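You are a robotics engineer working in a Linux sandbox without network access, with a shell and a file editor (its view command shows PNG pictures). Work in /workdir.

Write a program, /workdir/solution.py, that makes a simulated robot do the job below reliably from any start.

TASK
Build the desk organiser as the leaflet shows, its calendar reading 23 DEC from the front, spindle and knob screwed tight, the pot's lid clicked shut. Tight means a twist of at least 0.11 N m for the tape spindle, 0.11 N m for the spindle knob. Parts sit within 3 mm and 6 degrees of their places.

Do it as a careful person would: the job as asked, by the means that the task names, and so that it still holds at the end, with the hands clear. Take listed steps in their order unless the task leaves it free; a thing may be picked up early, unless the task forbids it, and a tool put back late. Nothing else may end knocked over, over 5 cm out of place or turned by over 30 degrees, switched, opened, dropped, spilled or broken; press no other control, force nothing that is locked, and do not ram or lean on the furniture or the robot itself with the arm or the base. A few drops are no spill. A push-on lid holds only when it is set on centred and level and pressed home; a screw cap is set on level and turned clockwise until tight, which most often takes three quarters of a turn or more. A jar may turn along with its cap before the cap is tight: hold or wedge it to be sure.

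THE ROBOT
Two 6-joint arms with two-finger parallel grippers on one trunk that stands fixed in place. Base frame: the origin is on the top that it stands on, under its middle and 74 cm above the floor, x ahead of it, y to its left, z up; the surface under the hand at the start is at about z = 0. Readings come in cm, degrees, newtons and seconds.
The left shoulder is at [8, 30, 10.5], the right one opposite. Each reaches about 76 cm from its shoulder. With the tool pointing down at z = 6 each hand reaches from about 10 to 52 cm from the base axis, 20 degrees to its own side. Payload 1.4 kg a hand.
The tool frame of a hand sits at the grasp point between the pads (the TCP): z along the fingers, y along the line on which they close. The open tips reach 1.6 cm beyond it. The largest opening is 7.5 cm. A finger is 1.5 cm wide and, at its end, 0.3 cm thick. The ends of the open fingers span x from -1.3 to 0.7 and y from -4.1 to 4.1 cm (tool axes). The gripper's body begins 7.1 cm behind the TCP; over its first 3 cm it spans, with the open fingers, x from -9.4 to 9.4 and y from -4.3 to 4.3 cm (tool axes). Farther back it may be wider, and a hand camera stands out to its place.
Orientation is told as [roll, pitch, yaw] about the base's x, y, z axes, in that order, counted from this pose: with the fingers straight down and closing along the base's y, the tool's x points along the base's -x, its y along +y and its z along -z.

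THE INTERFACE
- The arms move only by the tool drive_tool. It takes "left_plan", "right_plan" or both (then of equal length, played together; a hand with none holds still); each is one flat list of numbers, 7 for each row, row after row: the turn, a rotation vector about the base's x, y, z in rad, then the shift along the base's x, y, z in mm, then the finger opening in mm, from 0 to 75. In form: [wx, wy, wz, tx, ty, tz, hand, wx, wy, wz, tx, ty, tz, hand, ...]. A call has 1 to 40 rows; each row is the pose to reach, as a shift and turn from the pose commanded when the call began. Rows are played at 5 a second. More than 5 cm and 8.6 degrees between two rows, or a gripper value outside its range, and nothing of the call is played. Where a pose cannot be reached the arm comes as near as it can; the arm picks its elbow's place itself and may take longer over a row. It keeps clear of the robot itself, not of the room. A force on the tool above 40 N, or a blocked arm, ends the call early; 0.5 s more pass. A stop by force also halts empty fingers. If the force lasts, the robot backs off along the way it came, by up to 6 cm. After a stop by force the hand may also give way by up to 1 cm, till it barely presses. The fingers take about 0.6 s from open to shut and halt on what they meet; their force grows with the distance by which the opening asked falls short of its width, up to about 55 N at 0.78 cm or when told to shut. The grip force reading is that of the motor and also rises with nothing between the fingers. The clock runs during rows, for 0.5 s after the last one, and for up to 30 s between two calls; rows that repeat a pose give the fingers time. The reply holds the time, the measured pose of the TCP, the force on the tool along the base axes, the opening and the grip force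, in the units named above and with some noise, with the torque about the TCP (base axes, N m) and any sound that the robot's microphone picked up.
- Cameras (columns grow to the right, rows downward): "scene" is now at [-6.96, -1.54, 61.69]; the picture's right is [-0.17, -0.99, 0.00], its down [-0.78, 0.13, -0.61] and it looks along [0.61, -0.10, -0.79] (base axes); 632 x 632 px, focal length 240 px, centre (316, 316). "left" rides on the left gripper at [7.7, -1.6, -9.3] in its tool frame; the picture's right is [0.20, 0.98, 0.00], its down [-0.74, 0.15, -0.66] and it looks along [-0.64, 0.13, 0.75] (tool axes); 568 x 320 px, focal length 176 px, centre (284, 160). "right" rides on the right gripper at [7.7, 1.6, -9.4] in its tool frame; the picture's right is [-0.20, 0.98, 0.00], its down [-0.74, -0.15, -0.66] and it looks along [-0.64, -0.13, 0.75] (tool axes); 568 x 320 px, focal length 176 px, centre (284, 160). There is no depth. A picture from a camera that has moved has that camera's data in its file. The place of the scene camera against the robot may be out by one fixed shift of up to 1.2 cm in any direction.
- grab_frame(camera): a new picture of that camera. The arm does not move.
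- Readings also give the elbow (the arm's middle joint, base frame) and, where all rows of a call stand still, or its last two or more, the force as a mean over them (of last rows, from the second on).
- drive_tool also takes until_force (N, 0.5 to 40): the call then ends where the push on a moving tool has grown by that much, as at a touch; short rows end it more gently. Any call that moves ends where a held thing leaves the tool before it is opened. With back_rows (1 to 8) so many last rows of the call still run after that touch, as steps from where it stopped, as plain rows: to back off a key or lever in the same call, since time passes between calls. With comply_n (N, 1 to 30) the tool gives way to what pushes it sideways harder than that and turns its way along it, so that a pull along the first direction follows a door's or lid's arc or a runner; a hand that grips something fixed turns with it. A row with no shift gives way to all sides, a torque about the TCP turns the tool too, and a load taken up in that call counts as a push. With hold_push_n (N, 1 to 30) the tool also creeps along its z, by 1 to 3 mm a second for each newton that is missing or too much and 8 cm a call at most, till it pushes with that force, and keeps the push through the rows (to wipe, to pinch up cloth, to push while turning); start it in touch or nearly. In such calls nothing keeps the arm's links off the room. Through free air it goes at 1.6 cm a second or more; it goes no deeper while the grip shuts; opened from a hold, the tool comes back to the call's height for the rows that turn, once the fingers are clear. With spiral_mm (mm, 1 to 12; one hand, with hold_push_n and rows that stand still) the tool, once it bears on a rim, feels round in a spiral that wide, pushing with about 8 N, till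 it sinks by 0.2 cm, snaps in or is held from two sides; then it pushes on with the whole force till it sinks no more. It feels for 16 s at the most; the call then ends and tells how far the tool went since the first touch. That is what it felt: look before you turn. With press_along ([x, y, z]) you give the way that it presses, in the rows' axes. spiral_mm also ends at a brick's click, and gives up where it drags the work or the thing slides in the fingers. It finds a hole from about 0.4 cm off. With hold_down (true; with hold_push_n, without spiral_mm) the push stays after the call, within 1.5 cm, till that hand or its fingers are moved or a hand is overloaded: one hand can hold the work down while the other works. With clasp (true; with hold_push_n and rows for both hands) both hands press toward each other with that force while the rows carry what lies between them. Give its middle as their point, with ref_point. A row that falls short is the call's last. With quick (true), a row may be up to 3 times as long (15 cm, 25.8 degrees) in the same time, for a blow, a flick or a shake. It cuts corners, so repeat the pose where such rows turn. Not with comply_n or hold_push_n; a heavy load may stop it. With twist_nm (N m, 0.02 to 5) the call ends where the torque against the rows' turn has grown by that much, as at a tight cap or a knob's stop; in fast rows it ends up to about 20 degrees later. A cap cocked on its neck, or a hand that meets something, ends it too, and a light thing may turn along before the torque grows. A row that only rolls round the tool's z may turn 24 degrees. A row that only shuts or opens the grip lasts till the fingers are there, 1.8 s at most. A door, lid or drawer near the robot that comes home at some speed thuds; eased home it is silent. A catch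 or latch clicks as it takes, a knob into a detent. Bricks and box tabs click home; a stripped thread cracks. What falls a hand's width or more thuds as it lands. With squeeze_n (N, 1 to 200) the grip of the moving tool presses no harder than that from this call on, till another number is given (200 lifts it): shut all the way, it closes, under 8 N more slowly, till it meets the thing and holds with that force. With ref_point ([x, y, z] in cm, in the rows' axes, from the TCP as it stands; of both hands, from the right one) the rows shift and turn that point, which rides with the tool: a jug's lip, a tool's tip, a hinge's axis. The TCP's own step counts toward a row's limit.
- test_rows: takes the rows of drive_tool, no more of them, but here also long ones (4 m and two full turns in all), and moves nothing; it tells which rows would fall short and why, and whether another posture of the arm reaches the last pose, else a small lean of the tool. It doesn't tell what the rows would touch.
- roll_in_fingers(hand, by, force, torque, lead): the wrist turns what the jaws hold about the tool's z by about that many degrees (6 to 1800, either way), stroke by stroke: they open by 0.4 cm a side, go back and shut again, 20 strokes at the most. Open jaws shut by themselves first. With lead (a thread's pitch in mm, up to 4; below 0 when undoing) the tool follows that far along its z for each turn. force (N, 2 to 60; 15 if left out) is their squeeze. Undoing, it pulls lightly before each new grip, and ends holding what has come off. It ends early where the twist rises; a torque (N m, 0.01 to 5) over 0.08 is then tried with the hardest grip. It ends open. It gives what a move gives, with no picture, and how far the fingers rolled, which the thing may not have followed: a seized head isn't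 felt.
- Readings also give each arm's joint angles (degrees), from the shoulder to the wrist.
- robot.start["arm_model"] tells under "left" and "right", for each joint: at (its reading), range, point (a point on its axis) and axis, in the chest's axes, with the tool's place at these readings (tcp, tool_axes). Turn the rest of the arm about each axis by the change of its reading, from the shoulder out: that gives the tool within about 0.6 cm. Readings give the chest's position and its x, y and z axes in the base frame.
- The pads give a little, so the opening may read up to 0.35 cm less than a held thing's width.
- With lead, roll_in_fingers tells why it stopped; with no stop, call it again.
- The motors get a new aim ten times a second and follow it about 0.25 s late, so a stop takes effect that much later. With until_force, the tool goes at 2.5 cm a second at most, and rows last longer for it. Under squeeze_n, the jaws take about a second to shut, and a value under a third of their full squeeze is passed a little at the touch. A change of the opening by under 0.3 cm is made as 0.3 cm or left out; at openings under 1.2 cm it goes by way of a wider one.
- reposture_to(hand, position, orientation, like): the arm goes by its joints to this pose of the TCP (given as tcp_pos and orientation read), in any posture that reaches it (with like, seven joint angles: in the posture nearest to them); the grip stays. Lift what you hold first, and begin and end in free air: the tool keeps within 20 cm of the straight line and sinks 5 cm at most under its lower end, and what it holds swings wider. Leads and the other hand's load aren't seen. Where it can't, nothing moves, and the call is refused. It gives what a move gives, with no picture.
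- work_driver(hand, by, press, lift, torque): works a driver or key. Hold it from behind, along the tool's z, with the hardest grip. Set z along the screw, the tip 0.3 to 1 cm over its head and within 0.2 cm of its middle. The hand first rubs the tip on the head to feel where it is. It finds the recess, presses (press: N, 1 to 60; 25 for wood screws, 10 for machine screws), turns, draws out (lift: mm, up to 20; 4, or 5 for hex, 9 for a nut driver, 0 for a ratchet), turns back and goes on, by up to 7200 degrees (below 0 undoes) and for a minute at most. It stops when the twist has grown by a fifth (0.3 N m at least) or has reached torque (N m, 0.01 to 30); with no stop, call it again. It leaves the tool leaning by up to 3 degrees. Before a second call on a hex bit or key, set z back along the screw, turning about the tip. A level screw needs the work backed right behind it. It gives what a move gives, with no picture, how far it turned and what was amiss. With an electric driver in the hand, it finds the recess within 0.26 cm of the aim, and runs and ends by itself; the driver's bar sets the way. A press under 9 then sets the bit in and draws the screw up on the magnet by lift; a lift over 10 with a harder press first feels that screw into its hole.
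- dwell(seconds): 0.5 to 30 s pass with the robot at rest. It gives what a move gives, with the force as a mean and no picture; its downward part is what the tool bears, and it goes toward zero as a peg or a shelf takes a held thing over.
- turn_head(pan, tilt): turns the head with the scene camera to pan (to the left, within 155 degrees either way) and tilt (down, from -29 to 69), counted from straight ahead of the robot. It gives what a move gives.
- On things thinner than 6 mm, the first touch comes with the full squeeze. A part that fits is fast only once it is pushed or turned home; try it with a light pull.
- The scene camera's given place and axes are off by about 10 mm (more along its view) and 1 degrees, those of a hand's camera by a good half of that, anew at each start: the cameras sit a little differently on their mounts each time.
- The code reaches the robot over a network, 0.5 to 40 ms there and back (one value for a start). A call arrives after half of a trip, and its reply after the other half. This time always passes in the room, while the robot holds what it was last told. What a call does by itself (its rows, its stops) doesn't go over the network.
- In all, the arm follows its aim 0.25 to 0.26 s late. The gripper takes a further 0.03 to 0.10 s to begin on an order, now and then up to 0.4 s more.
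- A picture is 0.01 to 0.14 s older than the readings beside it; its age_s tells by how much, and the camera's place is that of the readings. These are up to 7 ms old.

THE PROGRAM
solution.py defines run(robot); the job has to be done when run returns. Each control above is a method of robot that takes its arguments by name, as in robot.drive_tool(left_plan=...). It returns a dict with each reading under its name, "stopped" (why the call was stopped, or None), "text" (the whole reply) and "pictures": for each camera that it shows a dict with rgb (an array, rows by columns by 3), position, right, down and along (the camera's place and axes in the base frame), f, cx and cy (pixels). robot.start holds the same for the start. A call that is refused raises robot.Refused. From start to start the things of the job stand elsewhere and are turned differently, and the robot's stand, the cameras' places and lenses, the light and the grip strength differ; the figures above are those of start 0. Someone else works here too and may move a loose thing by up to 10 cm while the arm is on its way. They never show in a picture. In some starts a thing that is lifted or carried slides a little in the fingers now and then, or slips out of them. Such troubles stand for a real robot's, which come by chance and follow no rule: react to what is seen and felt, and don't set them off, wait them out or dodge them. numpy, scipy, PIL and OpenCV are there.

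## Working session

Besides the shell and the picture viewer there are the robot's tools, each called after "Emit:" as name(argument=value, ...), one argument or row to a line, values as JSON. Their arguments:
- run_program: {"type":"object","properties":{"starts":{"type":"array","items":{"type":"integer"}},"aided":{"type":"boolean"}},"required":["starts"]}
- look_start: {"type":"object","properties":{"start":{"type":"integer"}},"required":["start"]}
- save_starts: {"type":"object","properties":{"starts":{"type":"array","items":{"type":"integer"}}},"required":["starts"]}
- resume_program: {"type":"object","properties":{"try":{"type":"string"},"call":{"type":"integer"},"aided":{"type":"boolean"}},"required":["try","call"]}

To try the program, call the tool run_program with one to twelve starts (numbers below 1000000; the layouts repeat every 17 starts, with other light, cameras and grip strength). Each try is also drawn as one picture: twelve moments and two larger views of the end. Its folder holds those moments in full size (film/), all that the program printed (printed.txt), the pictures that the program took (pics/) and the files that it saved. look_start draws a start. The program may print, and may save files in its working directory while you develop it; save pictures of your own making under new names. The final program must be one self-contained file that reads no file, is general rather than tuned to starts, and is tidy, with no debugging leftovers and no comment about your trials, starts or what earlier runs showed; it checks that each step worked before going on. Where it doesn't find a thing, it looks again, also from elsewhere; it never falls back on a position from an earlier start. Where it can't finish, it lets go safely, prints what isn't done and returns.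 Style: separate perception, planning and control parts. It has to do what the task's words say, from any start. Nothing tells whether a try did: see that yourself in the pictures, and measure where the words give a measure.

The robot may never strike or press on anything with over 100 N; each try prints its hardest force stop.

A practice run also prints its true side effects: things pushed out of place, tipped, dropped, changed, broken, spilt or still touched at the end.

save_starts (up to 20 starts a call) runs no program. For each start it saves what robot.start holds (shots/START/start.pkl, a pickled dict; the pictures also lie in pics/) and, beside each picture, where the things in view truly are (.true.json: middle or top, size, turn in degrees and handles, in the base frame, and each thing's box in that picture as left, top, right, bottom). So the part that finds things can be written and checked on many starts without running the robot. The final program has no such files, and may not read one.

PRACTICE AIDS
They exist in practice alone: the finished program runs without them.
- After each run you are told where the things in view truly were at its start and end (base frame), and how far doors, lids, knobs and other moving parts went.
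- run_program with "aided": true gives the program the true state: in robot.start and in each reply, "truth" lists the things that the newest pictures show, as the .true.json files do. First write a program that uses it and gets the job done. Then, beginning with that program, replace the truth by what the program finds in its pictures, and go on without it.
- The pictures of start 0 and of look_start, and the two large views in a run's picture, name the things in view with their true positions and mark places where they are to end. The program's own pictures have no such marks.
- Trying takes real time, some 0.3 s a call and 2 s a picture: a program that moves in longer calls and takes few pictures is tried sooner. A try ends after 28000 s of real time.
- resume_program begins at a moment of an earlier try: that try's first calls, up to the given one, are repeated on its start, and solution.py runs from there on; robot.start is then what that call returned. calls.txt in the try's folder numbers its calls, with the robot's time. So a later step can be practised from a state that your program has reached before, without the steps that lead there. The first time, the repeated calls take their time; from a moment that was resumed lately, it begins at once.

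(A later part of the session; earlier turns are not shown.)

```bash
cd /workdir && cat src/50_routes.py src/55_moves.py
```

```text
# ---------------------------------------------------------------------------
# Planning: free space, routes and viewpoints
# ---------------------------------------------------------------------------

ROOM = 1.6
TALLEST_PART = 10.5
# How far the gripper goes for a radian of each joint.
LEVERS = np.array([40, 35, 30, 24, 18, 12])
PARKED = {"left": hand_pose((26, 44, 17), 35 * DEG, 8 * DEG), "right": hand_pose((6, -56, 17), -90 * DEG, 8 * DEG)}


def padded(points, pad):
    return np.c_[points, np.full(len(points), pad)]


@functools.cache
def surface_of(solid, step):
    return solid.surface(step)


def gripper_body(opening):
    """Points on the gripper, each with the padding that it needs."""
    fingers = [padded(surface_of(solid, 0.7 if solid.centre[2] > -2 else 1.3) + side * opening / 2 * Y, 0.0)
               for side, solid in FINGER_SOLIDS]
    return np.vstack(fingers + [padded(surface_of(solid, 2.4), 0.4) for solid in (RAIL, MOTOR, CAMERA_ARM)])


def loaded_body(opening, part, in_hand):
    load = [padded(apply(in_hand, surface_of(solid, 1.2)), 0.0) for solid in part.shape.solids]
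    return np.vstack([gripper_body(opening)] + load)


class Space:
    """What one arm can run into. Each obstacle has the clearance that a grasp should keep from it."""

    def __init__(self, world, side, without=None):
        self.hand = world.hands[side]
        other = SIDES[1 - SIDES.index(side)]
        rows = [(solid, place, 1.0, ROOM) for solid, place in world.arm_solids(other) + [(POST, pose())]]
        for thing in world.known():
            if thing is not without and thing.parent is not self.hand:
                pad = 0.7 if thing.name == "leaflet" or not (thing.sure or thing.fixture) else 0.0
                wish = 0.3 if thing.fixture and not pad else 0.8 if thing.seated else ROOM
                rows += [(solid, place, pad, wish) for solid, place in thing.placed_solids()]
        self.obstacles = [row[:3] for row in rows]
        self.wishes = np.array([0.3] + [row[3] for row in rows])
        self.blind = bool(world.missing())

    def gaps(self, joints, body):
        """For each posture, its height over the table and its distance from each obstacle."""
        points, tools = self.hand.frames_at(joints)
        shares = np.linspace(0.2, 1, 5)[:, None]
        links = [points[:, [i]] + shares * (points[:, [i + 1]] - points[:, [i]]) for i in (2, 3)]
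        cloud = np.concatenate([apply_each(tools, body[:, :3])] + links, 1)
        pads = np.r_[body[:, 3], np.full(10, 4.5)]
        lowest = cloud[..., 2] - pads
        gaps = np.full((len(joints), len(self.obstacles) + 1), 2 * ROOM)
        gaps[:, 0] = lowest.min(1)
        low, high = (cloud - pads[:, None]).min(1), (cloud + pads[:, None]).max(1)
        for column, (solid, place, pad) in enumerate(self.obstacles, 1):
            corners = apply(place, solid.corners)
            least, most = corners.min(0) - 2 * ROOM - pad, corners.max(0) + 2 * ROOM + pad
            near = ((high > least) & (low < most)).all(1)
            rows, columns = np.nonzero(near[:, None] & (lowest < most[2]))
            if len(rows):
                distances = solid.distance(apply(inverse(place), cloud[rows, columns])) - pads[columns] - pad
                np.minimum.at(gaps[:, column], rows, distances)
        return gaps

    def clearance(self, joints, body):
        """For each posture, its clearance and how little a route should like it."""
        gaps = self.gaps(joints, body)
        clearance = np.minimum(gaps.min(1), gaps[:, 0] - TALLEST_PART * self.blind)
        return clearance, 0.5 * np.maximum(2 * ROOM - clearance, 0) ** 2 + 0.3 * np.maximum(TALLEST_PART + ROOM - gaps[:, 0], 0)

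    def waypoints(self, start, end, count, random):
        """Postures above and between two others; where the wrist can bend no farther, the tool leans outward."""
        chain = self.hand.chain
        shifts = random.normal(0, 0.4, (count, 3))
        shifts[:6], shifts[:, 2] = 0, 1
        shifts *= np.r_[1.5, 3, 5, 7, 10, 13, random.uniform(2, 16, count - 6)][:, None]
        a, b = (chain.solve(shifted(chain.forward(joints), shifts)) for joints in (start, end))
        middles = a + random.uniform(0, 1, (count, 6)) * (b - a)
        middles += random.normal((0, -8, 4, 0, 0, 0), (5, 12, 12, 8, 8, 15), (count, 6)) * DEG
        return np.clip(np.vstack([a, b, middles]), chain.LOW + DEG, chain.HIGH - DEG)

    def route(self, start, end, body, count=24):
        """The postures and clearances along a safe way, or None. Legs are checked once they look best."""
        nodes = np.vstack([start, end, self.waypoints(start, end, count, np.random.default_rng(count))])
        clearance, dislike = self.clearance(nodes, body)

        def needed(joints):
            away = np.linalg.norm((joints[:, None] - nodes[:2]) * LEVERS, axis=2)
            return np.minimum((clearance[:2] - 0.15 + 0.1 * np.maximum(away - 8, 0)).min(1), ROOM)

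        lengths = np.linalg.norm((nodes[:, None] - nodes) * LEVERS, axis=2)
        weights = np.where(clearance >= needed(nodes), 1 + dislike, math.inf)
        costs, legs = (lengths + 1e-6) * (weights[:, None] + weights) / 2 + 1, {}
        while len(legs) < 25 * count:
            _, before = dijkstra(costs, indices=0, return_predecessors=True)
            if before[1] < 0:
                break
            way = [(before[1], 1)]
            while way[0][0]:
                way.insert(0, (before[way[0][0]], way[0][0]))
            if all(leg in legs for leg in way):
                return [np.concatenate(column) for column in zip(*(legs[leg] for leg in way))]
            for a, b in set(way) - set(legs):
                joints = np.linspace(nodes[a], nodes[b], 2 + int(lengths[a, b] / 1.5))
                gaps, dislikes = self.clearance(joints, body)
                legs[a, b] = joints, gaps
                costs[a, b] = lengths[a, b] * (1 + dislikes.mean()) + 1 if (gaps >= needed(joints)).all() else math.inf
        return self.route(start, end, body, 3 * count) if count < 70 else None


def reach_cost(hand, joints):
    margin = hand.chain.margin(joints)
    return np.where(margin > DEG, 3 * DEG / np.maximum(margin, DEG), math.inf)


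def next_sight(world, part, busy):
    """A thing that is still in doubt and the point to look at for it, or None twice."""
    here = world.hands[busy or "right"].pose[:3, 3]
    sights = [(thing, thing.pose[:3, 3]) for thing in world.known()
              if not (thing.fixture or thing.holder or thing.sure and (thing.legible or thing is not part))]
    for thing in world.missing():
        near = np.exp(-0.5 * (np.linalg.norm(world.ground - world.likely_place(thing), axis=1) / 13) ** 2)
        chance = (near + 0.01) * np.exp(-world.searched) ** 0.7
        spread = np.exp(-(np.linalg.norm(world.ground[:, None] - world.ground, axis=2) / 8) ** 2)
        sights.append((thing, world.ground[(spread @ chance).argmax()]))
    return min(sights, key=lambda sight: norm(sight[1] - here), default=(None, None))


def plan_view(world, thing, target, earlier, busy):
    """An arm and its posture for a close look at a point, unlike the earlier camera places."""
    shapes = np.array(list(itertools.product(np.arange(-180, 180, 15) * DEG, (0, 5, 11), (4 * DEG, 14 * DEG, 28 * DEG))))
    yaws, backs, leans = shapes.T
    spots = target * [1, 1, 0] - backs[:, None] * (rot_z(yaws) @ X) + 15.5 * Z
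    tools, options = hand_pose(spots, yaws, leans), []
    for side, hand in world.hands.items():
        if world.load_of(hand):
            continue
        joints = hand.joints_for(tools)
        cameras = tools @ world.cameras[side].local
        sight = target - cameras[:, :3, 3]
        costs = reach_cost(hand, joints) + np.linalg.norm(sight, axis=1) / 4 + 1.5 * (side != busy)
        costs += np.linalg.norm((joints - hand.joints) * LEVERS, axis=1) / 40
        costs += 8 * np.maximum(0.85 - (unit(sight) * cameras[:, :3, 2]).sum(1), 0)
        if thing.known and thing.kind.round and not thing.legible:
            costs -= 15 * abs(unit(sight) @ thing.pose[:3, 2])
        for place in earlier:
            costs += 6 * np.exp(-(np.linalg.norm(cameras[:, :3, 3] - place, axis=1) / 8) ** 2)
        options += [(costs[i], side, joints[i], tools[i]) for i in np.argsort(costs)[:40] if costs[i] < math.inf]
    spaces, best = {side: Space(world, side) for side in SIDES}, (math.inf, None, None)
    for cost, side, joints, tool in sorted(options, key=lambda row: row[0]):
        if cost < best[0] and spaces[side].gaps(joints[None], gripper_body(WIDEST)).min() > ROOM:
            cost += 8 * world.hidden_share(side, tool, target, WIDEST)
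            best = min(best, (cost, side, joints), key=lambda row: row[0])
    return best[1:]
# ---------------------------------------------------------------------------
# Planning: grasps, and the moves that bring a part to its seat
# ---------------------------------------------------------------------------

PICK_GAP, RELEASE_GAP = 0.7, 0.2
REGRASP_COST = 6.0
# grasp is the tool's pose in the part's axes. spot is the part's pose on the table, or None
# for its seat, where it is to be turned by spin.
Move = collections.namedtuple("Move", "side grasp width spin spot")


@functools.cache
def grasps_of(kind):
    """Tool poses in a part's axes, the width between the pads in each, and its cost."""
    rows = []
    for grip in kind.grips:
        first = X if grip.closing @ Z else -Z
        for angle in np.arange(-180, 180, 7.5):
            along = rot(grip.closing * angle * DEG) @ first
            rotation = np.c_[np.cross(grip.closing, along), grip.closing, along]
            rows += [(pose(point - depth * along, rotation), grip.width, 0.4 * i + 0.8 * k)
                     for i, point in enumerate(grip.points) for k, depth in enumerate(grip.depths)
                     if abs(angle) <= grip.lean]
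    return [np.array(column) for column in zip(*rows)]


def way_out(tool):
    """The most upward direction in which open fingers can leave what is between them."""
    return unit(Z - tool[:3, 1] * tool[2, 1])


def way_out_length(part, place, tool):
    """How far the open fingers have to go to be clear of the part."""
    top = apply(place, part.shape.corners)[:, 2].max()
    return max(top + 1.0 - apply(tool, 1.6 * Z)[2], 2.0)


def screw_stroke(world, side, part, grasp, sense):
    """The postures along the longest stroke that an arm can make round a part on its stud."""
    hand, seat = world.hands[side], seat_pose(world, part)
    angles = sense * np.arange(48) * 5 * DEG
    heights = seat_error(world, part)[0][2] + PITCH * np.minimum(angles, 0) / (2 * math.pi)
    spins = rot_z(yaw_of(inverse(seat) @ hand.pose @ inverse(grasp)) + angles)
    joints = hand.joints_for(seat @ pose(heights[:, None] * Z, spins) @ grasp)
    margins = hand.chain.margin(joints)
    gaps = Space(world, side, part).gaps(joints, gripper_body(part.shape.size[0] + 2 * PICK_GAP)).min(1)
    free = (margins >= min(4 * DEG, margins[0])) & (gaps >= min(0.3, gaps[0] - 0.2))
    return np.vstack([hand.joints, joints[1:max(2, np.r_[free, False].argmin())]])


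def free_spots(world, part):
    """Poses in which the part could be put down on flat, open ground."""
    points = grid_points((13, 46), (-62, 24), 3.0)
    radius = part.shape.radius
    around = world.floor((points[:, None] + circle(radius + 1, sides=12)).reshape(-1, 2)).reshape(len(points), -1)
    floors = world.floor(points)
    room = np.linalg.norm(points[:, None] - [hand.chain.foot[:2] for hand in world.hands.values()], axis=2).min(1) - 12
    for thing in world.known():
        if thing is not part and thing.name not in ("tray", "rack"):
            level = apply(inverse(thing.pose), np.c_[points, floors + 1])
            room = np.minimum(room, thing.shape.distance(level) - radius)
    merit = np.where((np.ptp(np.c_[around, floors], axis=1) < 0.1) & (room > 1.5), np.minimum(room, 7), -math.inf)
    merit -= 0.06 * sum(np.linalg.norm(points - place[:2, 3], axis=1) for place in (part.pose, seat_pose(world, part)))
    attitudes = []
    for rest, turn in itertools.product(part.kind.rests, [UPRIGHT] if part.kind.round else part.kind.turns):
        if abs(rest @ turn @ part.shape.size)[2] < 5 or part.kind.round:
            attitudes += [rot_z(yaw * DEG) @ rest @ turn for yaw in range(0, 360 if part.kind.round else part.kind.period, 15)]
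    attitudes = np.reshape(attitudes, (-1, 3, 3))
    heights = -(attitudes[:, 2] @ part.shape.corners.T).min(1)
    spots = []
    while len(spots) < 12 and merit.max() > -math.inf:
        best = merit.argmax()
        spots.append(pose(np.r_[points[best], floors[best]] + heights[:, None] * Z, attitudes))
        merit[np.linalg.norm(points - points[best], axis=1) < 7] = -math.inf
    return np.reshape(spots, (-1, 4, 4))


class MovePlanner:
    """Searches for the cheapest chain of picks and placings, with either arm, from where a part
    lies to its seat. Costs are rough at first, and are made exact only along the best chain."""

    def __init__(self, world, part):
        self.world, self.part, self.kind = world, part, part.kind
        self.grasps, self.widths, self.preferences = grasps_of(part.kind)
        if part.holder:
            self.grasps = np.concatenate([inverse(part.local)[None], self.grasps])
            self.widths, self.preferences = np.r_[part.held_width + 0.1, self.widths], np.r_[0, self.preferences]
        self.spaces = {side: Space(world, side, part) for side in SIDES}
        self.places, self.roles = np.zeros((0, 4, 4)), np.zeros(0, str)
        self.costs, self.exact = np.zeros((0, 2 * len(self.grasps))), set()
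        self.add(part.pose @ self.kind.spins, "source")
        if part.holder:
            held = (0, len(self.grasps) * (part.holder is world.hands[SIDES[1]]))
            self.costs[:] = math.inf
            self.costs[held], self.exact = 0.0, {held}
        self.add(seat_pose(world, part) @ self.kind.spins, "seat")

    def add(self, places, role):
        tools = places[:, None] @ self.grasps
        down, cant = -tools[..., 2, 2], abs(tools[..., 2, 1])
        bottoms = (places[:, 2, :3] @ self.part.shape.corners.T).min(1) + places[:, 2, 3]
        lowest = (tools[..., 2, :] @ np.array([(0.7, 0, 1.6, 1), (-0.55, 0, 1.6, 1), (-9.2, 0, -6.3, 1)]).T).min(-1)
        fit = (down > 0.3) & (cant < 0.4) & (lowest > bottoms[:, None])
        if role == "seat" and self.kind.fastening:
            fit &= self.grasps[:, 2, 2] < -0.993
        costs = np.full((len(places), 2, len(self.grasps)), math.inf)
        for index, side in enumerate(SIDES):
            hand = self.world.hands[side]
            joints = hand.joints_for(tools[fit])
            reach = reach_cost(hand, joints) + 5 * (role == "seat" and self.kind.fastening == "screw") * (joints[:, 5] > 0)
            costs[:, index][fit] = reach + (np.arccos(down[fit].clip(-1, 1)) / (25 * DEG)) ** 2 + 4 * cant[fit]
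        costs += self.preferences / 2
        self.places, self.roles = np.concatenate([self.places, places]), np.r_[self.roles, [role] * len(places)]
        self.costs = np.vstack([self.costs, costs.reshape(-1, self.costs.shape[1])])

    def column(self, column):
        index, grasp = divmod(column, len(self.grasps))
        return SIDES[index], self.grasps[grasp], self.widths[grasp]

    def crowding(self, row, column):
        """The cost of what stands near the gripper on its way in and out."""
        side, grasp, width = self.column(column)
        space, place, seat = self.spaces[side], self.places[row], self.roles[row] == "seat"
        tool = place @ grasp
        length = max(way_out_length(self.part, place, tool), seat * (self.kind.entry + 2.0))
        joints = space.hand.joints_for(shifted(tool, np.linspace(0, length, 6)[:, None] * way_out(tool)))
        opening = min(width + 2 * (RELEASE_GAP if seat else PICK_GAP), WIDEST)
        body = gripper_body(opening)
        gaps = space.gaps(joints, body).min(0)
        own = (self.part.shape.distance(apply(grasp, body[:, :3])) - body[:, 3]).min()
        if min(gaps.min(), own) < (0.0 if seat else 0.1) or space.hand.chain.margin(joints).min() < DEG / 2:
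            return math.inf
        hidden_share = self.world.hidden_share(side, shifted(tool, length * Z), place[:3, 3], opening, self.part)
        return 0.6 * np.maximum(1 / (gaps + 0.05) - 1 / space.wishes, 0).sum() + 3 * hidden_share

    def cheapest(self):
        """The cost of the best chain by the present costs, and its links: from, column, to."""
        ahead, stages = np.where(self.roles == "seat", 0.0, math.inf), []
        for _ in range(3 if "spot" in self.roles else 1):
            landing = self.costs + np.where(self.roles == "source", math.inf, ahead)[:, None]
            total = self.costs + landing.min(0) + REGRASP_COST
            stages.append((total.argmin(1), landing.argmin(0)))
            ahead = np.where(self.roles == "seat", 0.0, total.min(1))
        row = np.where(self.roles == "source", ahead, math.inf).argmin()
        cost, chain = ahead[row], []
        for columns, rows in reversed(stages):
            if cost < math.inf and self.roles[row] != "seat":
                chain.append((row, columns[row], rows[columns[row]]))
                row = chain[-1][2]
        return cost, chain

    def search(self, rounds):
        for _ in range(rounds):
            cost, chain = self.cheapest()
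            rough = {(row, column) for start, column, end in chain for row in (start, end)} - self.exact
            if not rough:
                return cost, chain
            for entry in rough:
                self.costs[entry] += self.crowding(*entry)
            self.exact |= rough
        unchecked = np.ones(self.costs.shape, bool)
        unchecked[tuple(zip(*self.exact))] = False
        kept, self.costs = self.costs, np.where(unchecked, math.inf, self.costs)
        best, self.costs = self.cheapest(), kept
        return best

    def first_move(self):
        """The move to make now, or None."""
        cost, chain = self.search(400)
        if cost > 2 * REGRASP_COST + 6 and not self.part.seated:
            self.add(free_spots(self.world, self.part), "spot")
            cost, chain = self.search(300)
        if cost == math.inf:
            return None
        start, column, end = chain[0]
        side, grasp, width = self.column(column)
        spin = self.kind.spins[start]
        if self.roles[end] == "spot":
            return Move(side, spin @ grasp, width, None, self.places[end] @ inverse(spin))
        return Move(side, spin @ grasp, width, self.kind.spins[end - len(self.kind.spins)] @ inverse(spin), None)
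```

```bash
cd /workdir && cat src/60_arm.py src/70_job.py exp/trace.py
```

```text
# ---------------------------------------------------------------------------
# Control: moving one arm
# ---------------------------------------------------------------------------


class Setback(Exception):
    """A step did not go as planned."""


class Arm:
    """Brings a hand's true pose where it is wanted. Friction makes each joint trail its command."""

    TRAIL = np.array([0.15, 0.24, 0.2, 0.16, 0.22, 0.22]) * DEG

    def __init__(self, robot, world, side):
        self.robot, self.world, self.side = robot, world, side
        self.hand = world.hands[side]
        self.chain = self.hand.chain
        self.command, self.opening = self.hand.joints, self.hand.opening

    def drive(self, rows, **options):
        """Plays rows of joint commands in one call."""
        origin, tools = self.chain.forward(self.command), self.chain.forward(np.array(rows))
        turns = Rotation.from_matrix(tools[:, :3, :3] @ origin[:3, :3].T).as_rotvec()
        plan = np.c_[turns, 10 * (tools[:, :3, 3] - origin[:3, 3]), np.full(len(tools), min(10 * self.opening, 75))]
        reply = self.robot.drive_tool(**{f"{self.side}_plan": plan.ravel().tolist()}, **options)
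        self.world.read(reply)
        self.command = self.hand.joints if reply["stopped"] else rows[-1]
        part = self.world.load_of(self.hand)
        if part and self.opening == 0 and self.hand.opening < part.held_width - 0.35:
            part.dropped()
            raise Setback(f"the {part.name} slipped out")
        return reply

    def play(self, path, speeds, pace=7 * DEG, pause=False, **options):
        """Follows some postures, at speeds in cm a row and turning by pace a row at most; with pause
        the fingers move first. Tells whether nothing stopped the arm."""
        tools = self.chain.forward(path)
        steps = np.diff(path, axis=0)
        lengths = np.maximum(np.linalg.norm(np.diff(tools[:, :3, 3], axis=0), axis=1),
                             0.6 * np.linalg.norm(steps * LEVERS, axis=1))
        turns = Rotation.from_matrix(tools[1:, :3, :3] @ tools[:-1, :3, :3].swapaxes(1, 2)).magnitude()
        gone = lengths.cumsum() - lengths / 2
        speeds = np.minimum(speeds, 0.3 + 0.6 * np.minimum(gone, lengths.sum() - gone))
        times = np.r_[0, (np.maximum(lengths / speeds, turns / pace) + 1e-6).cumsum()]
        ticks = np.linspace(0, times[-1], math.ceil(times[-1]) + 1)
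        postures = np.transpose([np.interp(ticks, times, column) for column in path.T])
        rows, lead, last = [self.command] * pause, self.command - self.hand.joints, self.hand.joints
        for joints in postures[1:]:
            moving = abs(joints - last) > 0.04 * DEG
            lead, last = np.where(moving, self.TRAIL * np.sign(joints - last), lead), np.where(moving, joints, last)
            rows.append(joints + lead)
        rows.append(rows[-1])
        for chunk in np.array_split(rows, math.ceil(len(rows) / 40)):
            if self.drive(chunk, **options)["stopped"]:
                return False
        return True

    def relax(self):
        """In free air the command cannot be far from the readings."""
        self.command = self.hand.joints + np.clip(self.command - self.hand.joints, -1.2 * self.TRAIL, 1.2 * self.TRAIL)

    def glide(self, goal, speed=1.5, leeway=0.5 * DEG, **options):
        """Moves the tool along a straight line, as far as the joints' ranges let it."""
        step = difference(self.hand.pose, goal)
        shares = np.linspace(0, 1, 3 + int(2 * norm(step[:3]) + 20 * norm(step[3:])))
        path = self.hand.joints_for(np.array([nudged(self.hand.pose, share * step) for share in shares]))
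        if self.chain.margin(path[1:]).min() < -leeway:
            raise Setback("a place is out of reach")
        path = np.clip(path, self.chain.LOW, self.chain.HIGH)
        path[0] = self.hand.joints
        return self.play(path, speed, **options)

    def move(self, goal, speed=1.5):
        """A straight move through free air."""
        if not self.glide(goal, speed):
            raise Setback("the arm was stopped")
        self.relax()

    def settle(self, goal, tolerance, point=(0, 0, 0), height_weight=1.0):
        """Corrects the tool's pose until a point in its axes is in place."""
        for _ in range(3):
            miss = apply(goal, point) - apply(self.hand.pose, point)
            trace("settle", miss, difference(self.hand.pose, goal)[3:] / DEG)
            if norm(miss * [1, 1, height_weight]) < tolerance and norm(difference(self.hand.pose, goal)[3:]) < tolerance / 7:
                break
            self.move(goal)

    def travel(self, joints):
        """Goes to a posture, round everything that is known."""
        width = max(self.hand.opening, self.opening)
        load = self.world.load_of(self.hand)
        body = loaded_body(width, load, load.local) if load else gripper_body(width)
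        route = Space(self.world, self.side).route(self.hand.joints, joints, body)
        if route is None:
            raise Setback("no free way")
        if not self.play(route[0], np.clip(route[1][1:], 0.8, 3.0 if load else 3.5)):
            raise Setback("the arm was stopped")
        self.relax()

    def park(self):
        if not self.world.load_of(self.hand):
            self.opening = WIDEST
        self.travel(self.hand.joints_for(PARKED[self.side]))

    def withdraw(self, part, opening):
        """Opens the fingers and takes them up and away from a part."""
        tool, self.opening = self.hand.pose, min(opening, WIDEST)
        self.glide(shifted(tool, way_out_length(part, part.pose, tool) * way_out(tool)), 1.0, math.pi, pause=True)
        self.relax()

    def grip(self, opening, **options):
        self.opening = opening
        self.drive([self.command], **options)

    def push(self, newtons, rows, **options):
        """Presses straight down."""
        reply = self.drive([self.command] * rows, hold_push_n=newtons, press_along=[0, 0, -1], **options)
        self.command = self.hand.joints
        self.hand.strain()
        return reply
# ---------------------------------------------------------------------------
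# Control: looking round, and handling the parts
# ---------------------------------------------------------------------------

SQUEEZE = 25
RUN_DOWN_TWIST, PROOF_TWIST = 0.15, 0.19


class Scout:
    """Takes the pictures. One arm works at a time, while the other waits aside."""

    def __init__(self, robot, world, arms):
        self.robot, self.world, self.arms = robot, world, arms
        self.busy = None

    def use(self, side):
        if self.busy not in (None, side):
            self.arms[self.busy].park()
        self.busy = side
        return self.arms.get(side)

    def take(self, camera):
        return self.world.see(camera, self.robot.grab_frame(camera=camera)["pictures"][camera])

    def look(self, camera):
        view = self.take(camera)
        if self.world.missing():
            self.world.search(view)
        trace_view(self.world, view)
        return view

    def overlook(self):
        self.use(None)
        self.world.search(self.look("scene"))

    def begin(self):
        """Gets the arms out of the way and takes stock of the table."""
        for side, arm in self.arms.items():
            arm.move(hand_pose(np.r_[arm.hand.pose[:2, 3], 15], 0, 6 * DEG))
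            arm.park()
            self.take(side)
        self.overlook()

    def visit(self, thing, target, earlier):
        """Looks at a point from close by, and from elsewhere than before."""
        side, joints = plan_view(self.world, thing, target, earlier, self.busy)
        trace("view", thing.name, target, side)
        if side is None:
            self.world.searched += np.linalg.norm(self.world.ground - target, axis=1) < 6
            earlier.append(target)
            return
        arm = self.use(side)
        arm.opening = WIDEST
        arm.travel(joints)
        self.look(side)
        earlier.append(self.world.cameras[side].pose[:3, 3])

    def locate(self, part):
        """Looks round until the things have been made out, this part above all."""
        world, earlier = self.world, collections.defaultdict(list)
        for _ in range(24):
            thing, target = next_sight(world, part, self.busy)
            if thing is None:
                return
            self.visit(thing, target, earlier[thing])
            if len(earlier[thing]) % 3 == 0:
                thing.doubted()
                if not thing.known:
                    self.overlook()
        if not (world.base.known and part.known and part.sure and part.legible):
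            raise Setback(f"the {part.name if world.base.known else 'base'} was not found")


class Fitter:
    """Picks parts up, puts them down and fastens them, and checks each of these steps."""

    def __init__(self, world, scout):
        self.world, self.scout = world, scout

    def grip(self, part, move):
        arm, planned = self.scout.use(move.side), part.pose
        tool = planned @ move.grasp
        lift = way_out_length(part, planned, tool) * way_out(tool)
        arm.opening = min(move.width + 2 * PICK_GAP, WIDEST)
        arm.travel(arm.hand.joints_for(shifted(tool, lift)))
        scene = {thing: thing.pose[:3, 3] for thing in self.world.known()}
        self.scout.look(arm.side)
        shift = difference(planned, part.pose)
        trace("pick", part.name, "seen", part.seen == self.world.looks, shift[:3], shift[3:] / DEG)
        if norm(shift[3:]) > 15 * DEG or any(not t.known or norm(t.pose[:3, 3] - at) > 1.2 for t, at in scene.items()):
            raise Setback("something has moved")
        if part.seen != self.world.looks:
            part.sure = False
            raise Setback(f"the {part.name} was not made out")
        tool = part.pose @ move.grasp
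        arm.settle(shifted(tool, lift), 0.3)
        arm.move(shifted(tool, 0.1 * Z), 1.0)
        arm.settle(tool, 0.15)
        arm.grip(0, squeeze_n=SQUEEZE)
        trace("gripped", arm.hand.opening, move.width)
        if not -0.5 < arm.hand.opening - move.width < 0.3:
            arm.withdraw(part, move.width + 2 * PICK_GAP)
            part.unsettle()
            raise Setback(f"the fingers missed the {part.name}")
        return arm

    def pick(self, part, move):
        arm = self.grip(part, move)
        self.world.grasped(part, arm.hand, move.grasp)
        arm.move(shifted(arm.hand.pose, 2.5 * Z), 0.8)

    def watch(self, arm, part):
        """Looks how the held part sits in the fingers."""
        part.loosen(part.play(inverse(part.local), 0.05, 0.01, 0.3, 1.0))
        self.scout.look(arm.side)
        shift, angle = seat_error(self.world, part)
        trace("held", part.seen == self.world.looks, self.world.base.seen == self.world.looks, shift, angle / DEG)

    def carry(self, part, move, goal):
        """Brings the held part to a pose in the air; the plan must still hold when it is there."""
        arm = self.scout.use(move.side)
        arm.travel(arm.hand.joints_for(goal @ inverse(part.local)))
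        scene = {thing: thing.pose[:3, 3] for thing in self.world.known() if thing is not part}
        self.watch(arm, part)
        if self.world.base.misses:
            self.watch(arm, part)
        if any(not thing.known or norm(thing.pose[:3, 3] - at) > 1.2 for thing, at in scene.items()):
            raise Setback("something has moved")
        slide = difference(move.grasp, inverse(part.local))
        if norm(slide[:3]) > 0.45 or norm(slide[3:]) > 6 * DEG:
            raise Setback(f"the {part.name} has slid in the fingers")
        return arm

    def let_go(self, arm, part, opening):
        part.attach(None)
        part.loosen(part.play(np.eye(4), 0.08, 0.08, 1.0, 1.0))
        arm.withdraw(part, opening)
        self.scout.look(arm.side)
        part.sure = part.seen == self.world.looks

    def set_down(self, part, move):
        arm = self.carry(part, move, shifted(move.spot, 2 * Z))
        arm.move(shifted(move.spot, 0.4 * Z) @ inverse(part.local), 0.8)
        arm.glide(move.spot @ inverse(part.local), 0.2)
        self.let_go(arm, part, move.width + 2 * PICK_GAP)

    def insert(self, part, move):
        """Sets the part into its well or on its stud; where it meets a rim, it feels for the opening."""
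        world, entry = self.world, part.kind.entry

        def place_at(height):
            return shifted(seat_pose(world, part) @ move.spin, height * Z)

        def tool_at(height):
            return place_at(height) @ inverse(part.local)

        def entered():
            self.watch(arm, part)
            return seat_error(world, part)[0][2] < entry - 0.18

        arm = self.carry(part, move, place_at(entry + 2.0))
        for attempt in range(3):
            arm.move(tool_at(entry + 0.5), 0.8)
            self.watch(arm, part)
            arm.settle(tool_at(entry + 0.4), 0.07, apply(part.local, part.shape.corners[:, 2].min() * Z), 0.3)
            trace("aim", seat_error(world, part)[0], difference(tool_at(entry), arm.hand.pose)[3:] / DEG)
            arm.glide(tool_at(entry - 0.5), 0.15)
            trace("probe", entry, seat_error(world, part)[0])
            if entered():
                break
            arm.push(8, 5, spiral_mm=3)
            trace("felt", seat_error(world, part)[0])
            if entered():
                break
        else:
            arm.move(tool_at(entry + 2.0), 0.8)
            raise Setback(f"the {part.name} did not go in")
        if not part.kind.fastening and seat_error(world, part)[0][2] > 0.15:
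            arm.glide(tool_at(0.0), 0.4)
            trace("down", seat_error(world, part)[0])
        return arm

    def stroke(self, arm, part, grasp, twist):
        """Turns the gripped part clockwise; tells whether the twist rose, and how far it went."""
        before = arm.hand.pose
        free = arm.play(screw_stroke(self.world, arm.side, part, grasp, -1), 3.0, 8 * DEG, twist_nm=twist)
        angle = -yaw_of(arm.hand.pose @ inverse(before)) % (2 * math.pi)
        angle = angle if angle < 300 * DEG else 0.0
        part.local = shifted(part.local, -PITCH * angle / (2 * math.pi) * Z)
        part.loosen(doubt(0.01, 0.04, 0.1, 0))
        self.world.base.loosen(doubt(0.1, 0, 0, 0.6))
        trace("turned", angle / DEG, free, arm.hand.joints[5] / DEG)
        return not free, angle

    def screw(self, arm, part, move):
        """Runs the gripped part down its stud, stroke by stroke, and proves it with a harder twist."""
        world, opening = self.world, move.width + 2 * PICK_GAP
        grasp, proof = inverse(part.pose) @ arm.hand.pose, False
        world.threaded(part)
        for _ in range(20):
            stiff, angle = self.stroke(arm, part, grasp, PROOF_TWIST if proof else RUN_DOWN_TWIST)
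            if proof and stiff and angle < 25 * DEG:
                part.fastened = seat_error(world, part)[0][2] < 0.22
                break
            grasp, proof, arm.opening = move.grasp, stiff, opening
            back = screw_stroke(world, arm.side, part, grasp, 1)
            arm.play(back[:12] if proof else back, 4.0, 24 * DEG, pause=True, quick=True)
            arm.relax()
            self.scout.look(arm.side)
            trace("stroke", part.seen == world.looks, seat_error(world, part)[0], world.base.pose[:3, 3], yaw_of(world.base.pose) / DEG)
            arm.grip(0, squeeze_n=18)
            if abs(arm.hand.opening - move.width) > 0.4:
                part.unsettle()
                break
        arm.withdraw(part, opening)
        self.scout.look(arm.side)

    def click(self, arm, part, move):
        """Presses the gripped lid home."""
        arm.grip(0, squeeze_n=200)
        reply = arm.push(20, 12)
        part.fastened = "click" in reply["text"]
        self.let_go(arm, part, move.width + 2 * PICK_GAP)

    def advance(self, part):
        """Takes the part one step nearer to being in its seat and fast."""
        world, fasten = self.world, self.screw if part.kind.fastening == "screw" else self.click
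        self.scout.locate(part)
        if part.kind.fastening != "screw" or not part.seated:
            world.review(part)
        if part.done:
            return
        move = MovePlanner(world, part).first_move()
        if move is None:
            raise Setback(f"there is no way to take the {part.name} to its place")
        trace_move(self, part, move)
        if part.seated:
            return fasten(self.grip(part, move), part, move)
        if not part.holder:
            self.pick(part, move)
        if move.spot is not None:
            return self.set_down(part, move)
        arm = self.insert(part, move)
        if part.kind.fastening:
            fasten(arm, part, move)
        else:
            self.let_go(arm, part, move.width + 2 * RELEASE_GAP)
        shift, angle = seat_error(world, part)
        trace("released", part.seen == world.looks, shift, angle / DEG)


# ---------------------------------------------------------------------------
# The job
# ---------------------------------------------------------------------------


class Job:
    def __init__(self, robot):
        self.world = World(robot.start)
        self.arms = {side: Arm(robot, self.world, side) for side in SIDES}
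        self.scout = Scout(robot, self.world, self.arms)
        self.fitter = Fitter(self.world, self.scout)

    def begin(self):
        self.scout.begin()

    def install(self, part):
        for _ in range(6):
            try:
                self.fitter.advance(part)
            except Setback as setback:
                trace("SETBACK", setback)
            if part.done:
                return True
        trace("GAVE UP", part.name)
        if part.holder:
            raise SystemExit


def run(robot):
    job = Job(robot)
    job.begin()
    for kind in PARTS:
        job.install(job.world.things[kind.name])
    job.scout.use(None)


# ---- development only ----
import pickle, time, os
np.set_printoptions(precision=2, suppress=True, linewidth=200)
T0 = time.process_time(); NCALL = [0]; JOB = [None]; WALL = collections.Counter()
_init = Job.__init__
def init(self, robot): _init(self, robot); JOB[0] = self
Job.__init__ = init
import sys, builtins
OUT = [open('log.txt', 'w'), sys.stdout]; SUMMARY = []
def print(*a, file=None, **k):
    builtins.print(*a, file=file or OUT[0], flush=True)
def trace(*a):
    if a[0] in ('SETBACK', 'GAVE UP'): SUMMARY.append('%d %s %s' % (NCALL[0], a[0][0], a[1]))
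    print(' ', *[round(float(x), 2) if isinstance(x, (float, np.floating)) else x for x in a])
def desc(T):
    z = T[:3, 2]; return '%s lean%.0f yaw%.0f' % (T[:3, 3].round(1), math.acos(min(1, -z[2])) / DEG, math.atan2(-T[0, 1], T[1, 1]) / DEG)
def trace_move(job, part, m):
    dest = m.spot if m.spot is not None else seat_pose(job.world, part) @ m.spin
    print('MOVE call %d cpu %d %s %s %s -> %s %s' % (NCALL[0], time.process_time() - T0, part.name, m.side, desc(part.pose @ m.grasp), desc(dest @ m.grasp), 'seat' if m.spot is None else 'spot'), flush=True)
    snapshot(JOB[0])
def snapshot(job, name='snap'):
    w = job.world; S = dict(cov=w.belief.covariance, busy=job.scout.busy, world={k: getattr(w, k) for k in ('mounts', 'whites', 'searched', 'looks')}, members=[], arms={s: (a.command, a.opening) for s, a in job.arms.items()})
    for m in w.belief.members:
        d = {k: v for k, v in m.__dict__.items() if k not in ('belief', 'kind', 'shape', 'chain', 'parent')}
        if hasattr(m, 'parent'): d['parent'] = None if m.parent is None else w.belief.members.index(m.parent)
        S['members'].append(d)
    pickle.dump(S, open(name + '%04d.pkl' % NCALL[0], 'wb'))
def restore(job, path):
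    S = pickle.load(open(path, 'rb')); w = job.world; w.belief.covariance = S['cov']; job.scout.busy = S['busy']; w.__dict__.update(S['world'])
    for m, d in zip(w.belief.members, S['members']):
        if 'known' in d: d['placed'] = d.pop('known')
        m.__dict__.update(d)
        if d.get('parent') is not None: m.parent = w.belief.members[d['parent']]
    for s, a in job.arms.items(): a.command, a.opening = S['arms'][s]
def trace_view(w, v):
    k = 2; a = cv2.resize((255 * (v.rgb / 255.) ** .75).astype('u1'), None, fx=k, fy=k, interpolation=cv2.INTER_CUBIC); C = w.cameras[v.camera].pose
    for t in w.known():
        P = inverse(C) @ t.pose
        if not v.shows(apply(P, t.shape.edges[::8, :3])).any(): continue
        pr = EdgeProbe(v, t.shape, P, C[2, :3], w.blockers(v, t))
        for x, y in v.project(apply(P, pr.local)): cv2.circle(a, (int((x + .5) * k * 4), int((y + .5) * k * 4)), 3, (0, 255, 0) if t.seen == w.looks else (255, 0, 0), -1, cv2.LINE_AA, 2)
    cv2.imwrite('o%04d.jpg' % NCALL[0], (a if v.camera == 'scene' else a[::-1, ::-1])[..., ::-1])
    odd = [t.name + ('' if t.known else ':missing') + ('' if t.sure or not t.known else '?') + ('' if t.legible else ':illegible') for t in w.things.values() if not t.fixture and not (t.sure and t.legible) or not t.known]
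    print('  look', NCALL[0], v.camera, ', '.join(odd), flush=True)
class Spy:
    def __init__(s, robot): s.robot = robot; s.start = robot.start; s.Refused = robot.Refused; s.log = []
    def __getattr__(s, name):
        def call(**kw):
            t = time.time(); r = getattr(s.robot, name)(**kw); NCALL[0] += 1; WALL[name] += time.time() - t
            if name == 'grab_frame' and JOB[0]: snapshot(JOB[0], 'pre')
            cv2.imwrite('p%04d.png' % NCALL[0], list(r['pictures'].values())[0]['rgb'][..., ::-1]) if name == 'grab_frame' else None
            s.log.append((name, kw, {k: v for k, v in r.items() if k != 'pictures'}, {c: {k: v for k, v in p.items() if k != 'rgb'} for c, p in r.get('pictures', {}).items()}))
            if name != 'grab_frame':
                keys = ('clock', 'left', 'right', 'chest', 'head pan')
                extra = [l for l in r['text'].split('\n') if l.strip() and not l.startswith(keys)]
                side = kw.get('hand') or ('left' if 'left_plan' in kw else 'right')
                if extra or r['stopped'] or VERBOSE: print('   >', NCALL[0], name, {k: v for k, v in kw.items() if 'plan' not in k}, 't', r['clock'], 'F', r.get(side + '_wrist_force'), 'grip', r.get(side + '_opening'), r.get(side + '_gripper_force'), 'STOP' if r['stopped'] else '', extra, flush=True)
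            return r
        return call
VERBOSE = False; RESUME = None; ONLY = None
real_run = run
def run(robot):
    spy = Spy(robot)
    try:
        pickle.dump(spy.start, open('start.pkl', 'wb'))
        if RESUME is None and ONLY is None: return real_run(spy)
        if RESUME:
            NCALL[0] = int(RESUME[-8:-4]); print('FIRST', NCALL[0]); spy.start = pickle.load(open(os.path.dirname(RESUME) + '/start.pkl', 'rb'))
        pickle.dump(spy.start, open('start.pkl', 'wb'))
        job = Job(spy)
        if RESUME: restore(job, RESUME)
        else: job.begin()
        for kind in PARTS:
            t = job.world.things[kind.name]
            if not t.done and (ONLY is None or kind.name in ONLY): job.install(t)
        job.scout.use(None)
    finally:
        pickle.dump(spy.log, open('log.pkl', 'wb')); pickle.dump(spy.start, open('start.pkl', 'wb')); print('calls', NCALL[0], 'cpu', time.process_time() - T0, {k: round(v) for k, v in WALL.items()}, file=OUT[0]); print('; '.join(SUMMARY)[-900:], file=OUT[1])
```

```bash
cd /workdir && ls runs | tail -20; cat dev/lg.sh; cat dev/rp.py; cat dev/ov.py; dev/lg.sh 011_start16 214 345 | cut -c1-220 | head -120
```

```text
005_start1
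005_start13
005_start16
005_start3
005_start4
005_start5
005_start7
005_start9
006_start16
007_start16
008_start16
009_start16
010_start0
010_start1
010_start2
010_start3
011_start16
011_start2
011_start5
011_start7
#!/bin/bash
# lg.sh RUN from to : compact log between calls
python3 - "$@" <<'P'
import sys,re,glob
t=open(glob.glob('/workdir/runs/%s*'%sys.argv[1])[0]+'/log.txt').read().split('\n'); a,b=int(sys.argv[2]),int(sys.argv[3]); drop=sys.argv[4].split(',') if len(sys.argv)>4 else ['settle','stroke','turned']
n=0; last=None; lastodd=None; line=''
for l in t:
    m=re.match(r'\s*(?:look|>|MOVE call) (\d+)',l)
    if m: n=int(m.group(1))
    if not a<=n<=b or not l.strip() or l.split()[0] in drop: continue
    l=re.sub(r'\s+',' ',l).strip().replace('[ ','[').replace(' ]',']').replace('True','T').replace('False','F').replace('; the commanded pose is now the measured one','').replace('drive_tool ','').replace("'press_along': [0, 0, -1], ",'')
    if l.startswith('look'):
        odd=','.join(x for x in ' '.join(l.split()[3:]).split(', ') if 'illeg' not in x or '?' in x or 'miss' in x)
        l='L%d%s'%(n,l.split()[2][0])+('('+odd+')' if odd!=lastodd and (odd or lastodd) else ''); lastodd=odd
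    if l==last: continue
    last=l
    if l.startswith('MOVE'): print(line); line=l
    else: line+=' | '+l
print(line)
P
from t1 import *
import types
src=open('/workdir/exp/trace.py').read(); exec(src[src.index('def restore'):src.index('def trace_view')])
def rundir(r): return glob.glob('/workdir/runs/%s*'%r)[0]
def picture(r,n):
    d=rundir(r); L=pickle.load(open(d+'/log.pkl','rb')); t=open(d+'/log.txt').read(); first=int(t.split('FIRST ')[1].split()[0]) if 'FIRST ' in t else 0
    e=L[n-1-first]; cam=e[1]['camera']; p=dict(e[3][cam]); p['rgb']=cv2.imread(d+'/p%04d.png'%n)[...,::-1].copy(); return cam,p
def state(r,n,name='pre'):
    d=rundir(r); w=World(pickle.load(open(d+'/start.pkl','rb'))); job=types.SimpleNamespace(world=w,arms={},scout=types.SimpleNamespace()); restore(job,d+'/%s%04d.pkl'%(name,n)); return w
import sys,cv2,numpy as np,glob
# ov.py RUN calls... [c=crop] : sheet of overlay pictures
run=glob.glob('/workdir/runs/%s*'%sys.argv[1])[0]; ims=[]; crop=False
for a in sys.argv[2:]:
    if a=='c': crop=True; continue
    if a=='f': crop=False; continue
    im=cv2.imread(run+'/o%04d.jpg'%int(a))
    if im is None: print('no',a); continue
    if im.shape[0]>700: im=cv2.resize(im[380:948,200:1210],(1136,640))
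    im=im[130:550,360:780] if crop else im
    im=cv2.resize(im,None,fx=1.2 if crop else .8,fy=1.2 if crop else .8,interpolation=cv2.INTER_AREA); cv2.putText(im,a,(5,20),0,.7,(0,255,255),2); ims.append(im)
rows=[[]]
for im in ims:
    if sum(x.shape[1] for x in rows[-1])+im.shape[1]>2030: rows.append([])
    rows[-1].append(im)
rows=[np.hstack([np.pad(x,((0,512-x.shape[0]),(0,0),(0,0))) for x in r]) for r in rows]; W=max(r.shape[1] for r in rows)
cv2.imwrite('/workdir/v/a.png',np.vstack([np.pad(r,((0,0),(0,W-r.shape[1]),(0,0))) for r in rows]))
 | L214r | released T [-0.01 -0.03 0.1] 0.1
MOVE call 214 cpu 25 teal divider left [27.6 31.4 8.8] lean23 yaw90 -> [34.4 -6.2 9.1] lean23 yaw-96 seat | L217l | pick teal divider seen T [-0.01 0.02 0.01] [0.42 0.23 0.12] | gripped 0.54 0.6 | L223l | held T T [0.04 
MOVE call 230 cpu 27 orange divider left [38.8 31.3 7.3] lean15 yaw90 -> [31.2 -6. 7.7] lean15 yaw-96 seat | L232l | pick orange divider seen T [-0.03 -0.01 0.01] [0.44 0.04 0.09] | gripped 0.54 0.6 | L238l | held T T [0
MOVE call 251 cpu 29 yellow divider left [21.9 31.6 5.8] lean7 yaw89 -> [29.2 -5.6 6.2] lean8 yaw-98 seat | L253l | pick yellow divider seen T [0. 0.01 -0.01] [0.16 -0. 0.05] | gripped 0.51 0.6 | L260l | held T T [0.1 -0
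MOVE call 272 cpu 30 yellow divider left [30.8 -5.6 6.3] lean18 yaw-101 -> [30.4 -5.3 6.7] lean15 yaw-100 seat | L274l | pick yellow divider seen T [0.1 0.05 0.16] [-0.54 -1.14 0.51] | gripped 0.54 0.6 | L280l | held T T
MOVE call 292 cpu 32 white divider left [33.1 31.5 4.3] lean1 yaw-90 -> [27.2 -4.9 4.7] lean0 yaw-101 seat | L294l | pick white divider seen T [0.01 -0. 0.01] [0.31 -0.01 -0.08] | gripped 0.54 0.6 | L301l | held T T [0.4
MOVE call 312 cpu 33 teal cube left [36.5 23.2 4.1] lean22 yaw96 -> [28.5 -13. 3.9] lean22 yaw-11 seat | L314l | pick teal cube seen T [0.03 0.03 0.01] [0.21 -0.05 0.13] | gripped 3.54 3.6 | L322l | held T T [0.1 -0.19 2
MOVE call 331 cpu 68 month bar left [21.8 19.1 4.4] lean15 yaw-90 -> [25. -13.9 3.7] lean15 yaw-101 seat | L333l | pick month bar seen T [0.16 0.35 0.19] [0.74 -0.29 0.41] | gripped 1.53 1.6 | L339l | held T T [0.08 -0.0
```

```bash
cd /workdir && dev/lg.sh 011_start16 214 360 stroke,turned | cut -c1-2500
```

```text
 | L214r | released T [-0.01 -0.03 0.1] 0.1
MOVE call 214 cpu 25 teal divider left [27.6 31.4 8.8] lean23 yaw90 -> [34.4 -6.2 9.1] lean23 yaw-96 seat | L217l | pick teal divider seen T [-0.01 0.02 0.01] [0.42 0.23 0.12] | settle [0.14 -0.06 -0.08] [0.19 -0.13 -0.13] | settle [-0.05 -0.01 -0.08] [-0.02 0.19 0.2] | gripped 0.54 0.6 | L223l | held T T [0.04 -0.09 3.52] 0.36 | L225l | held T T [-0.02 0.03 1.49] 0.52 | settle [-0.01 -0.04 0.11] [-0.27 -0.26 0.36] | aim [-0.02 0.03 1.49] [0.27 0.26 -0.36] | probe 1.2 [-0.12 0.05 0.61] | L227l | held T T [0.04 -0. 0.62] 0.28 | down [-0.13 0.02 -0.03] | L230l | released T [-0.08 -0.04 -0.] 0.47
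MOVE call 230 cpu 27 orange divider left [38.8 31.3 7.3] lean15 yaw90 -> [31.2 -6. 7.7] lean15 yaw-96 seat | L232l | pick orange divider seen T [-0.03 -0.01 0.01] [0.44 0.04 0.09] | settle [0.08 -0.02 -0.01] [0.67 0.54 0.02] | settle [0.05 -0.18 -0.09] [-0.03 0.06 0.35] | settle [-0.03 -0.02 -0.04] [-0.07 0.06 0.17] | gripped 0.54 0.6 | L238l | held T T [0.2 -0.09 3.37] 0.79 | L240l | held T T [0.02 -0.01 1.11] 0.94 | settle [0.07 -0.01 0.49] [-0.82 -0.32 0.34] | settle [-0.08 -0.05 0.17] [-0.34 -0.02 -0.15] | settle [-0.08 0.01 -0.] [0.03 0.2 -0.25] | aim [-0.02 0.07 1.67] [-0.13 -0.01 -0.15] | probe 1.2 [0.03 -0.05 1.07] | L245l | held T T [0.13 0.04 1.06] 0.34 | > 246 {'hold_push_n': 8, 'spiral_mm': 3} t 664.5 F [-4.5, 0.9, 9.6] grip 0.54 22.5 ['the left tool went since the first touch: [0.1, -0.05, -0.18]'] | felt [0.17 0.35 -0.34] | L247l | held T T [0.51 0.1 -0.19] 6.59 | L249l | released F [0.51 0.1 -0.19] 6.6 | view orange divider [31.28 -6.58 4.47] left | L251l
MOVE call 251 cpu 29 yellow divider left [21.9 31.6 5.8] lean7 yaw89 -> [29.2 -5.6 6.2] lean8 yaw-98 seat | L253l | pick yellow divider seen T [0. 0.01 -0.01] [0.16 -0. 0.05] | settle [0.01 0.16 -0.23] [0.6 -0.31 -0.28] | settle [0.12 -0.14 0.01] [0.37 0.06 -0.1] | settle [0.07 -0.12 -0.02] [0.07 -0.05 -0.11] | gripped 0.51 0.6 | L260l | held T T [0.1 -0.13 3.07] 0.74 | L262l | held T T [0.17 -0.01 1.41] 0.87 | settle [0.06 0.13 0.19] [-0.72 -0.48 -0.05] | settle [-0.14 0.01 -0.04] [0.11 0.25 0.27] | settle [0.02 -0.04 0.16] [0.07 0.06 -0.12] | aim [-0.04 -0.03 1.44] [-0.07 -0.06 0.12] | probe 1.2 [0.03 0.1 1.12] | L266l | held T T [0.23 0.09 1.1] 0.09 | > 267 {'hold_push_n': 8, 'spiral_mm': 3} t 718.2 F [-5.0, 3.9, 11.0] grip 0.54 24.5 ['the left tool went since the first touch: [0.06, -0.03, -0.09]'] |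 felt [-0.03 0.21 -0.34] | L268l | held T T [0.27 0.08 -0.25] 1.49 | L270l | released F [0.27 0.07 -0.25] 1.5 | view yellow divider [29.25 -5.89 3.64] left | L272l
MOVE call 272 cpu 30 yellow divider left [30.8 -5.6 6.3] lean18 yaw-101 -> [30.4 -5.3 6.7] lean15 yaw-100 seat | L274l | pick yellow divider seen T [0.1 0.05 0.16] [-0.54 -1.14 0.51] | settle [-0.08 -0.08 0.18] [-0.86 1.14 0.11] | settle [-0.18 -0.18 0.09] [-0.04 0. 0.35] | settle [0.04 -0.06 0.06] [-0.07 -0.11 0.26] | gripped 0.54 0.6 | L280l | held T T [-0.02 0.07 2.9] 1.11 | L282l | held T T [0.1 -0.06 1.65] 0.59 | settle [0.1 0.06 -0.05] [-0.41 -0.42 0.09] | settle [-0.01 -0.14 0.07] [-0.24 -0.36 0.1] | settle [0.09 -0.03 -0.04] [-0. 0.04 -0.03] | aim [-0.08 -0.02 1.66] [0.08 -0.04 -0.05] | probe 1.2 [0.09 -0.05 0.9] | L287l | held T T [0.26 -0.01 0.86] 0.19 | down [-0.01 0.03 0.8] | L290l | released F [-0.01 0.02 0.81] 0.8 | view yellow divider [30.37 -5.52 4.71] left | L292l
MOVE call 292 cpu 32 white divider left [33.1 31.5 4.3] lean1 yaw-90 -> [27.2 -4.9 4.7] lean0 yaw-101 seat | L294l | pick white divider seen T [0.01 -0. 0.01] [0.31 -0.01 -0.08] | settle [0.06 -0.07 -0.19] [-0.48 0.12 0.31] | settle [-0.05 -0.01 -0.26] [0.02 0.23 -0.08] | settle [0.2 -0.04 0.14] [-0.17 -0.06 -0.05] | settle [0.11 -0.03 0.02] [-0.09 0.36 0.11] | gripped 0.54 0.6 | L301l | held T T [0.48 -0.07 3.09] 0.3 | L303l | held T T [0.22 0.06 1.63] 0.48 | settle [-0. 0.23 -0.03] [-0.35 0.32 -0.01] | settle [0.07 -0.17 0.24] [-0.13 -0.19 -0.12] | settle [-0.1 0.15 -0.21] [0.23 0.32 -0.13] | aim [0.02 0.04 1.48] [-0.04 -0.11 0.12] | probe 1.2 [0.05 0.08 1.04] | L308l | held T T [0.2 0.07 1.03] 0.61 | > 309 {'hold_push_n': 8, 'spiral_mm': 3} t 780.0 F [0.0, -1.2, -0.5] grip 0.54 28.2 STOP ['the left tool went since the first touch: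 [-0.09, 0.13, -1.12]', 'stopped in row 5 (left hand): it sank and bears again, or is held from two sides'] | felt [-0.1 0.02 -0.09] | L310l | held T T [0.11 -0.02 -0.16] 1.43 | L312l | released T [0.13 0.05 -0.2] 1.44
MOVE call 312 cpu 33 teal cube left [36.5 23.2 4.1] lean22 yaw96 -> [28.5 -13. 3.9] lean22 yaw-11 seat | L314l | pick teal cube seen T [0.03 0.03 0.01] [0.21 -0.05 0.13] | settle [0.01 0.25 -0.2] [-0.32 0.19 -0.14] | settle [0.18 0.07 0.31] [0.4 0.19 -0.01] | settle [0.12 -0.12 0.17] [0.37 0.01 -0.09] | settle [0.12 -0.1 -0.14] [0.05 0.12 -0.03] | settle [0.05 -0.01 0.14] [0.26 0.13 -0.02] | gripped 3.54 3.6 | L322l | held T T [0.1 -0.19 2.59] 0.76 | L324l | held T T [-0.15 0.05 1.05] 0.47 | settle [-0.08 -0.15 -0.15] [0.36 -0.29 0.07] | settle [0.09 -0.11 0.17] [0.29 -0.2 -0.07] | settle [-0.14 -0.05 0.21] [-0.01 -0.01 -0.08] | aim [-0.01 0.06 0.68] [0. 0.01 0.08] | probe 0.5 [-0.06 0.02 -0.08] | L329l | held T T [-0.06 0.13 -0.03] 0.13 | L331l | released T [-0.05 0.1 -0.07] 0.8 | SETBACK there is no way to take the orange cube to its place | GAVE UP orange cube
MOVE call 331 cpu 68 month bar left [21.8 19.1 4.4] lean15 yaw-90 -> [25. -13.9 3.7] lean15 yaw-101 seat | L333l | pick month bar seen T [0.16 0.35 0.19] [0.74 -0.29 0.41] | settle [0.4 -0.05 0.21] [-1.03 -0.47 -0.16] | settle [-0.09 -0.02 -0.05] [0.34 0.08 0.29] | settle [0.05 0.07 -0.07] [0.05 0.11 -0.09] | gripped 1.53 1.6 | L339l | held T T [0.08 -0.04 2.57] 1.05 | L341l | held T T [0.31 -0.02 1.41] 0.5 | settle [0.07 0.31 -0.41] [0.22 0.43 -0.11] | settle [-0.19 0.03 -0.27] [0.38 0.31 -0.14] | settle [0.15 0.04 0.12] [-0.09 0.18 0.03] | aim [-0.03 0.13 1.06] [0.07 0.21 -0.1] | probe 0.6 [0.1 -0.07 -0.11] | L346l | held T T [0.24 -0.04 -0.1] 0.19 | L348l | released T [0.18 -0.06 -0.13] 0.33 |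 SETBACK there is no way to take the pot to its place | GAVE UP pot
MOVE call 348 cpu 124 lid right [29. -45.4 3.6] lean1 yaw-70 -> [28.9 -39.2 6.9] lean0 yaw-1 seat | L351r | pick lid seen T [0. -0. 0.] [-0. 0.01 -0.] | settle [0.09 0.13 -0.12] [-0.67 -0.15 -0.02] | settle [0.07 0.06 0.04] [-0.22 -0.09 0.01] | gripped 1.5 1.6 | L356r | held T T [0.12 0.01 2.56] 0.64 | L358r | held T T [-0.05 0.08 1.08] 0.25 | settle [-0.1 -0.03 -0.18] [-0. 0.25 0.05] | settle [0.12 -0.02 0.03] [0.19 -0.12 -0.04] | settle [0. -0. 0.08] [-0.13 -0.15 0.19] | aim [-0. 0. 0.82] [0.13 0.15 -0.19] | probe 0.5 [0.01 -0.04 -0.03]
```

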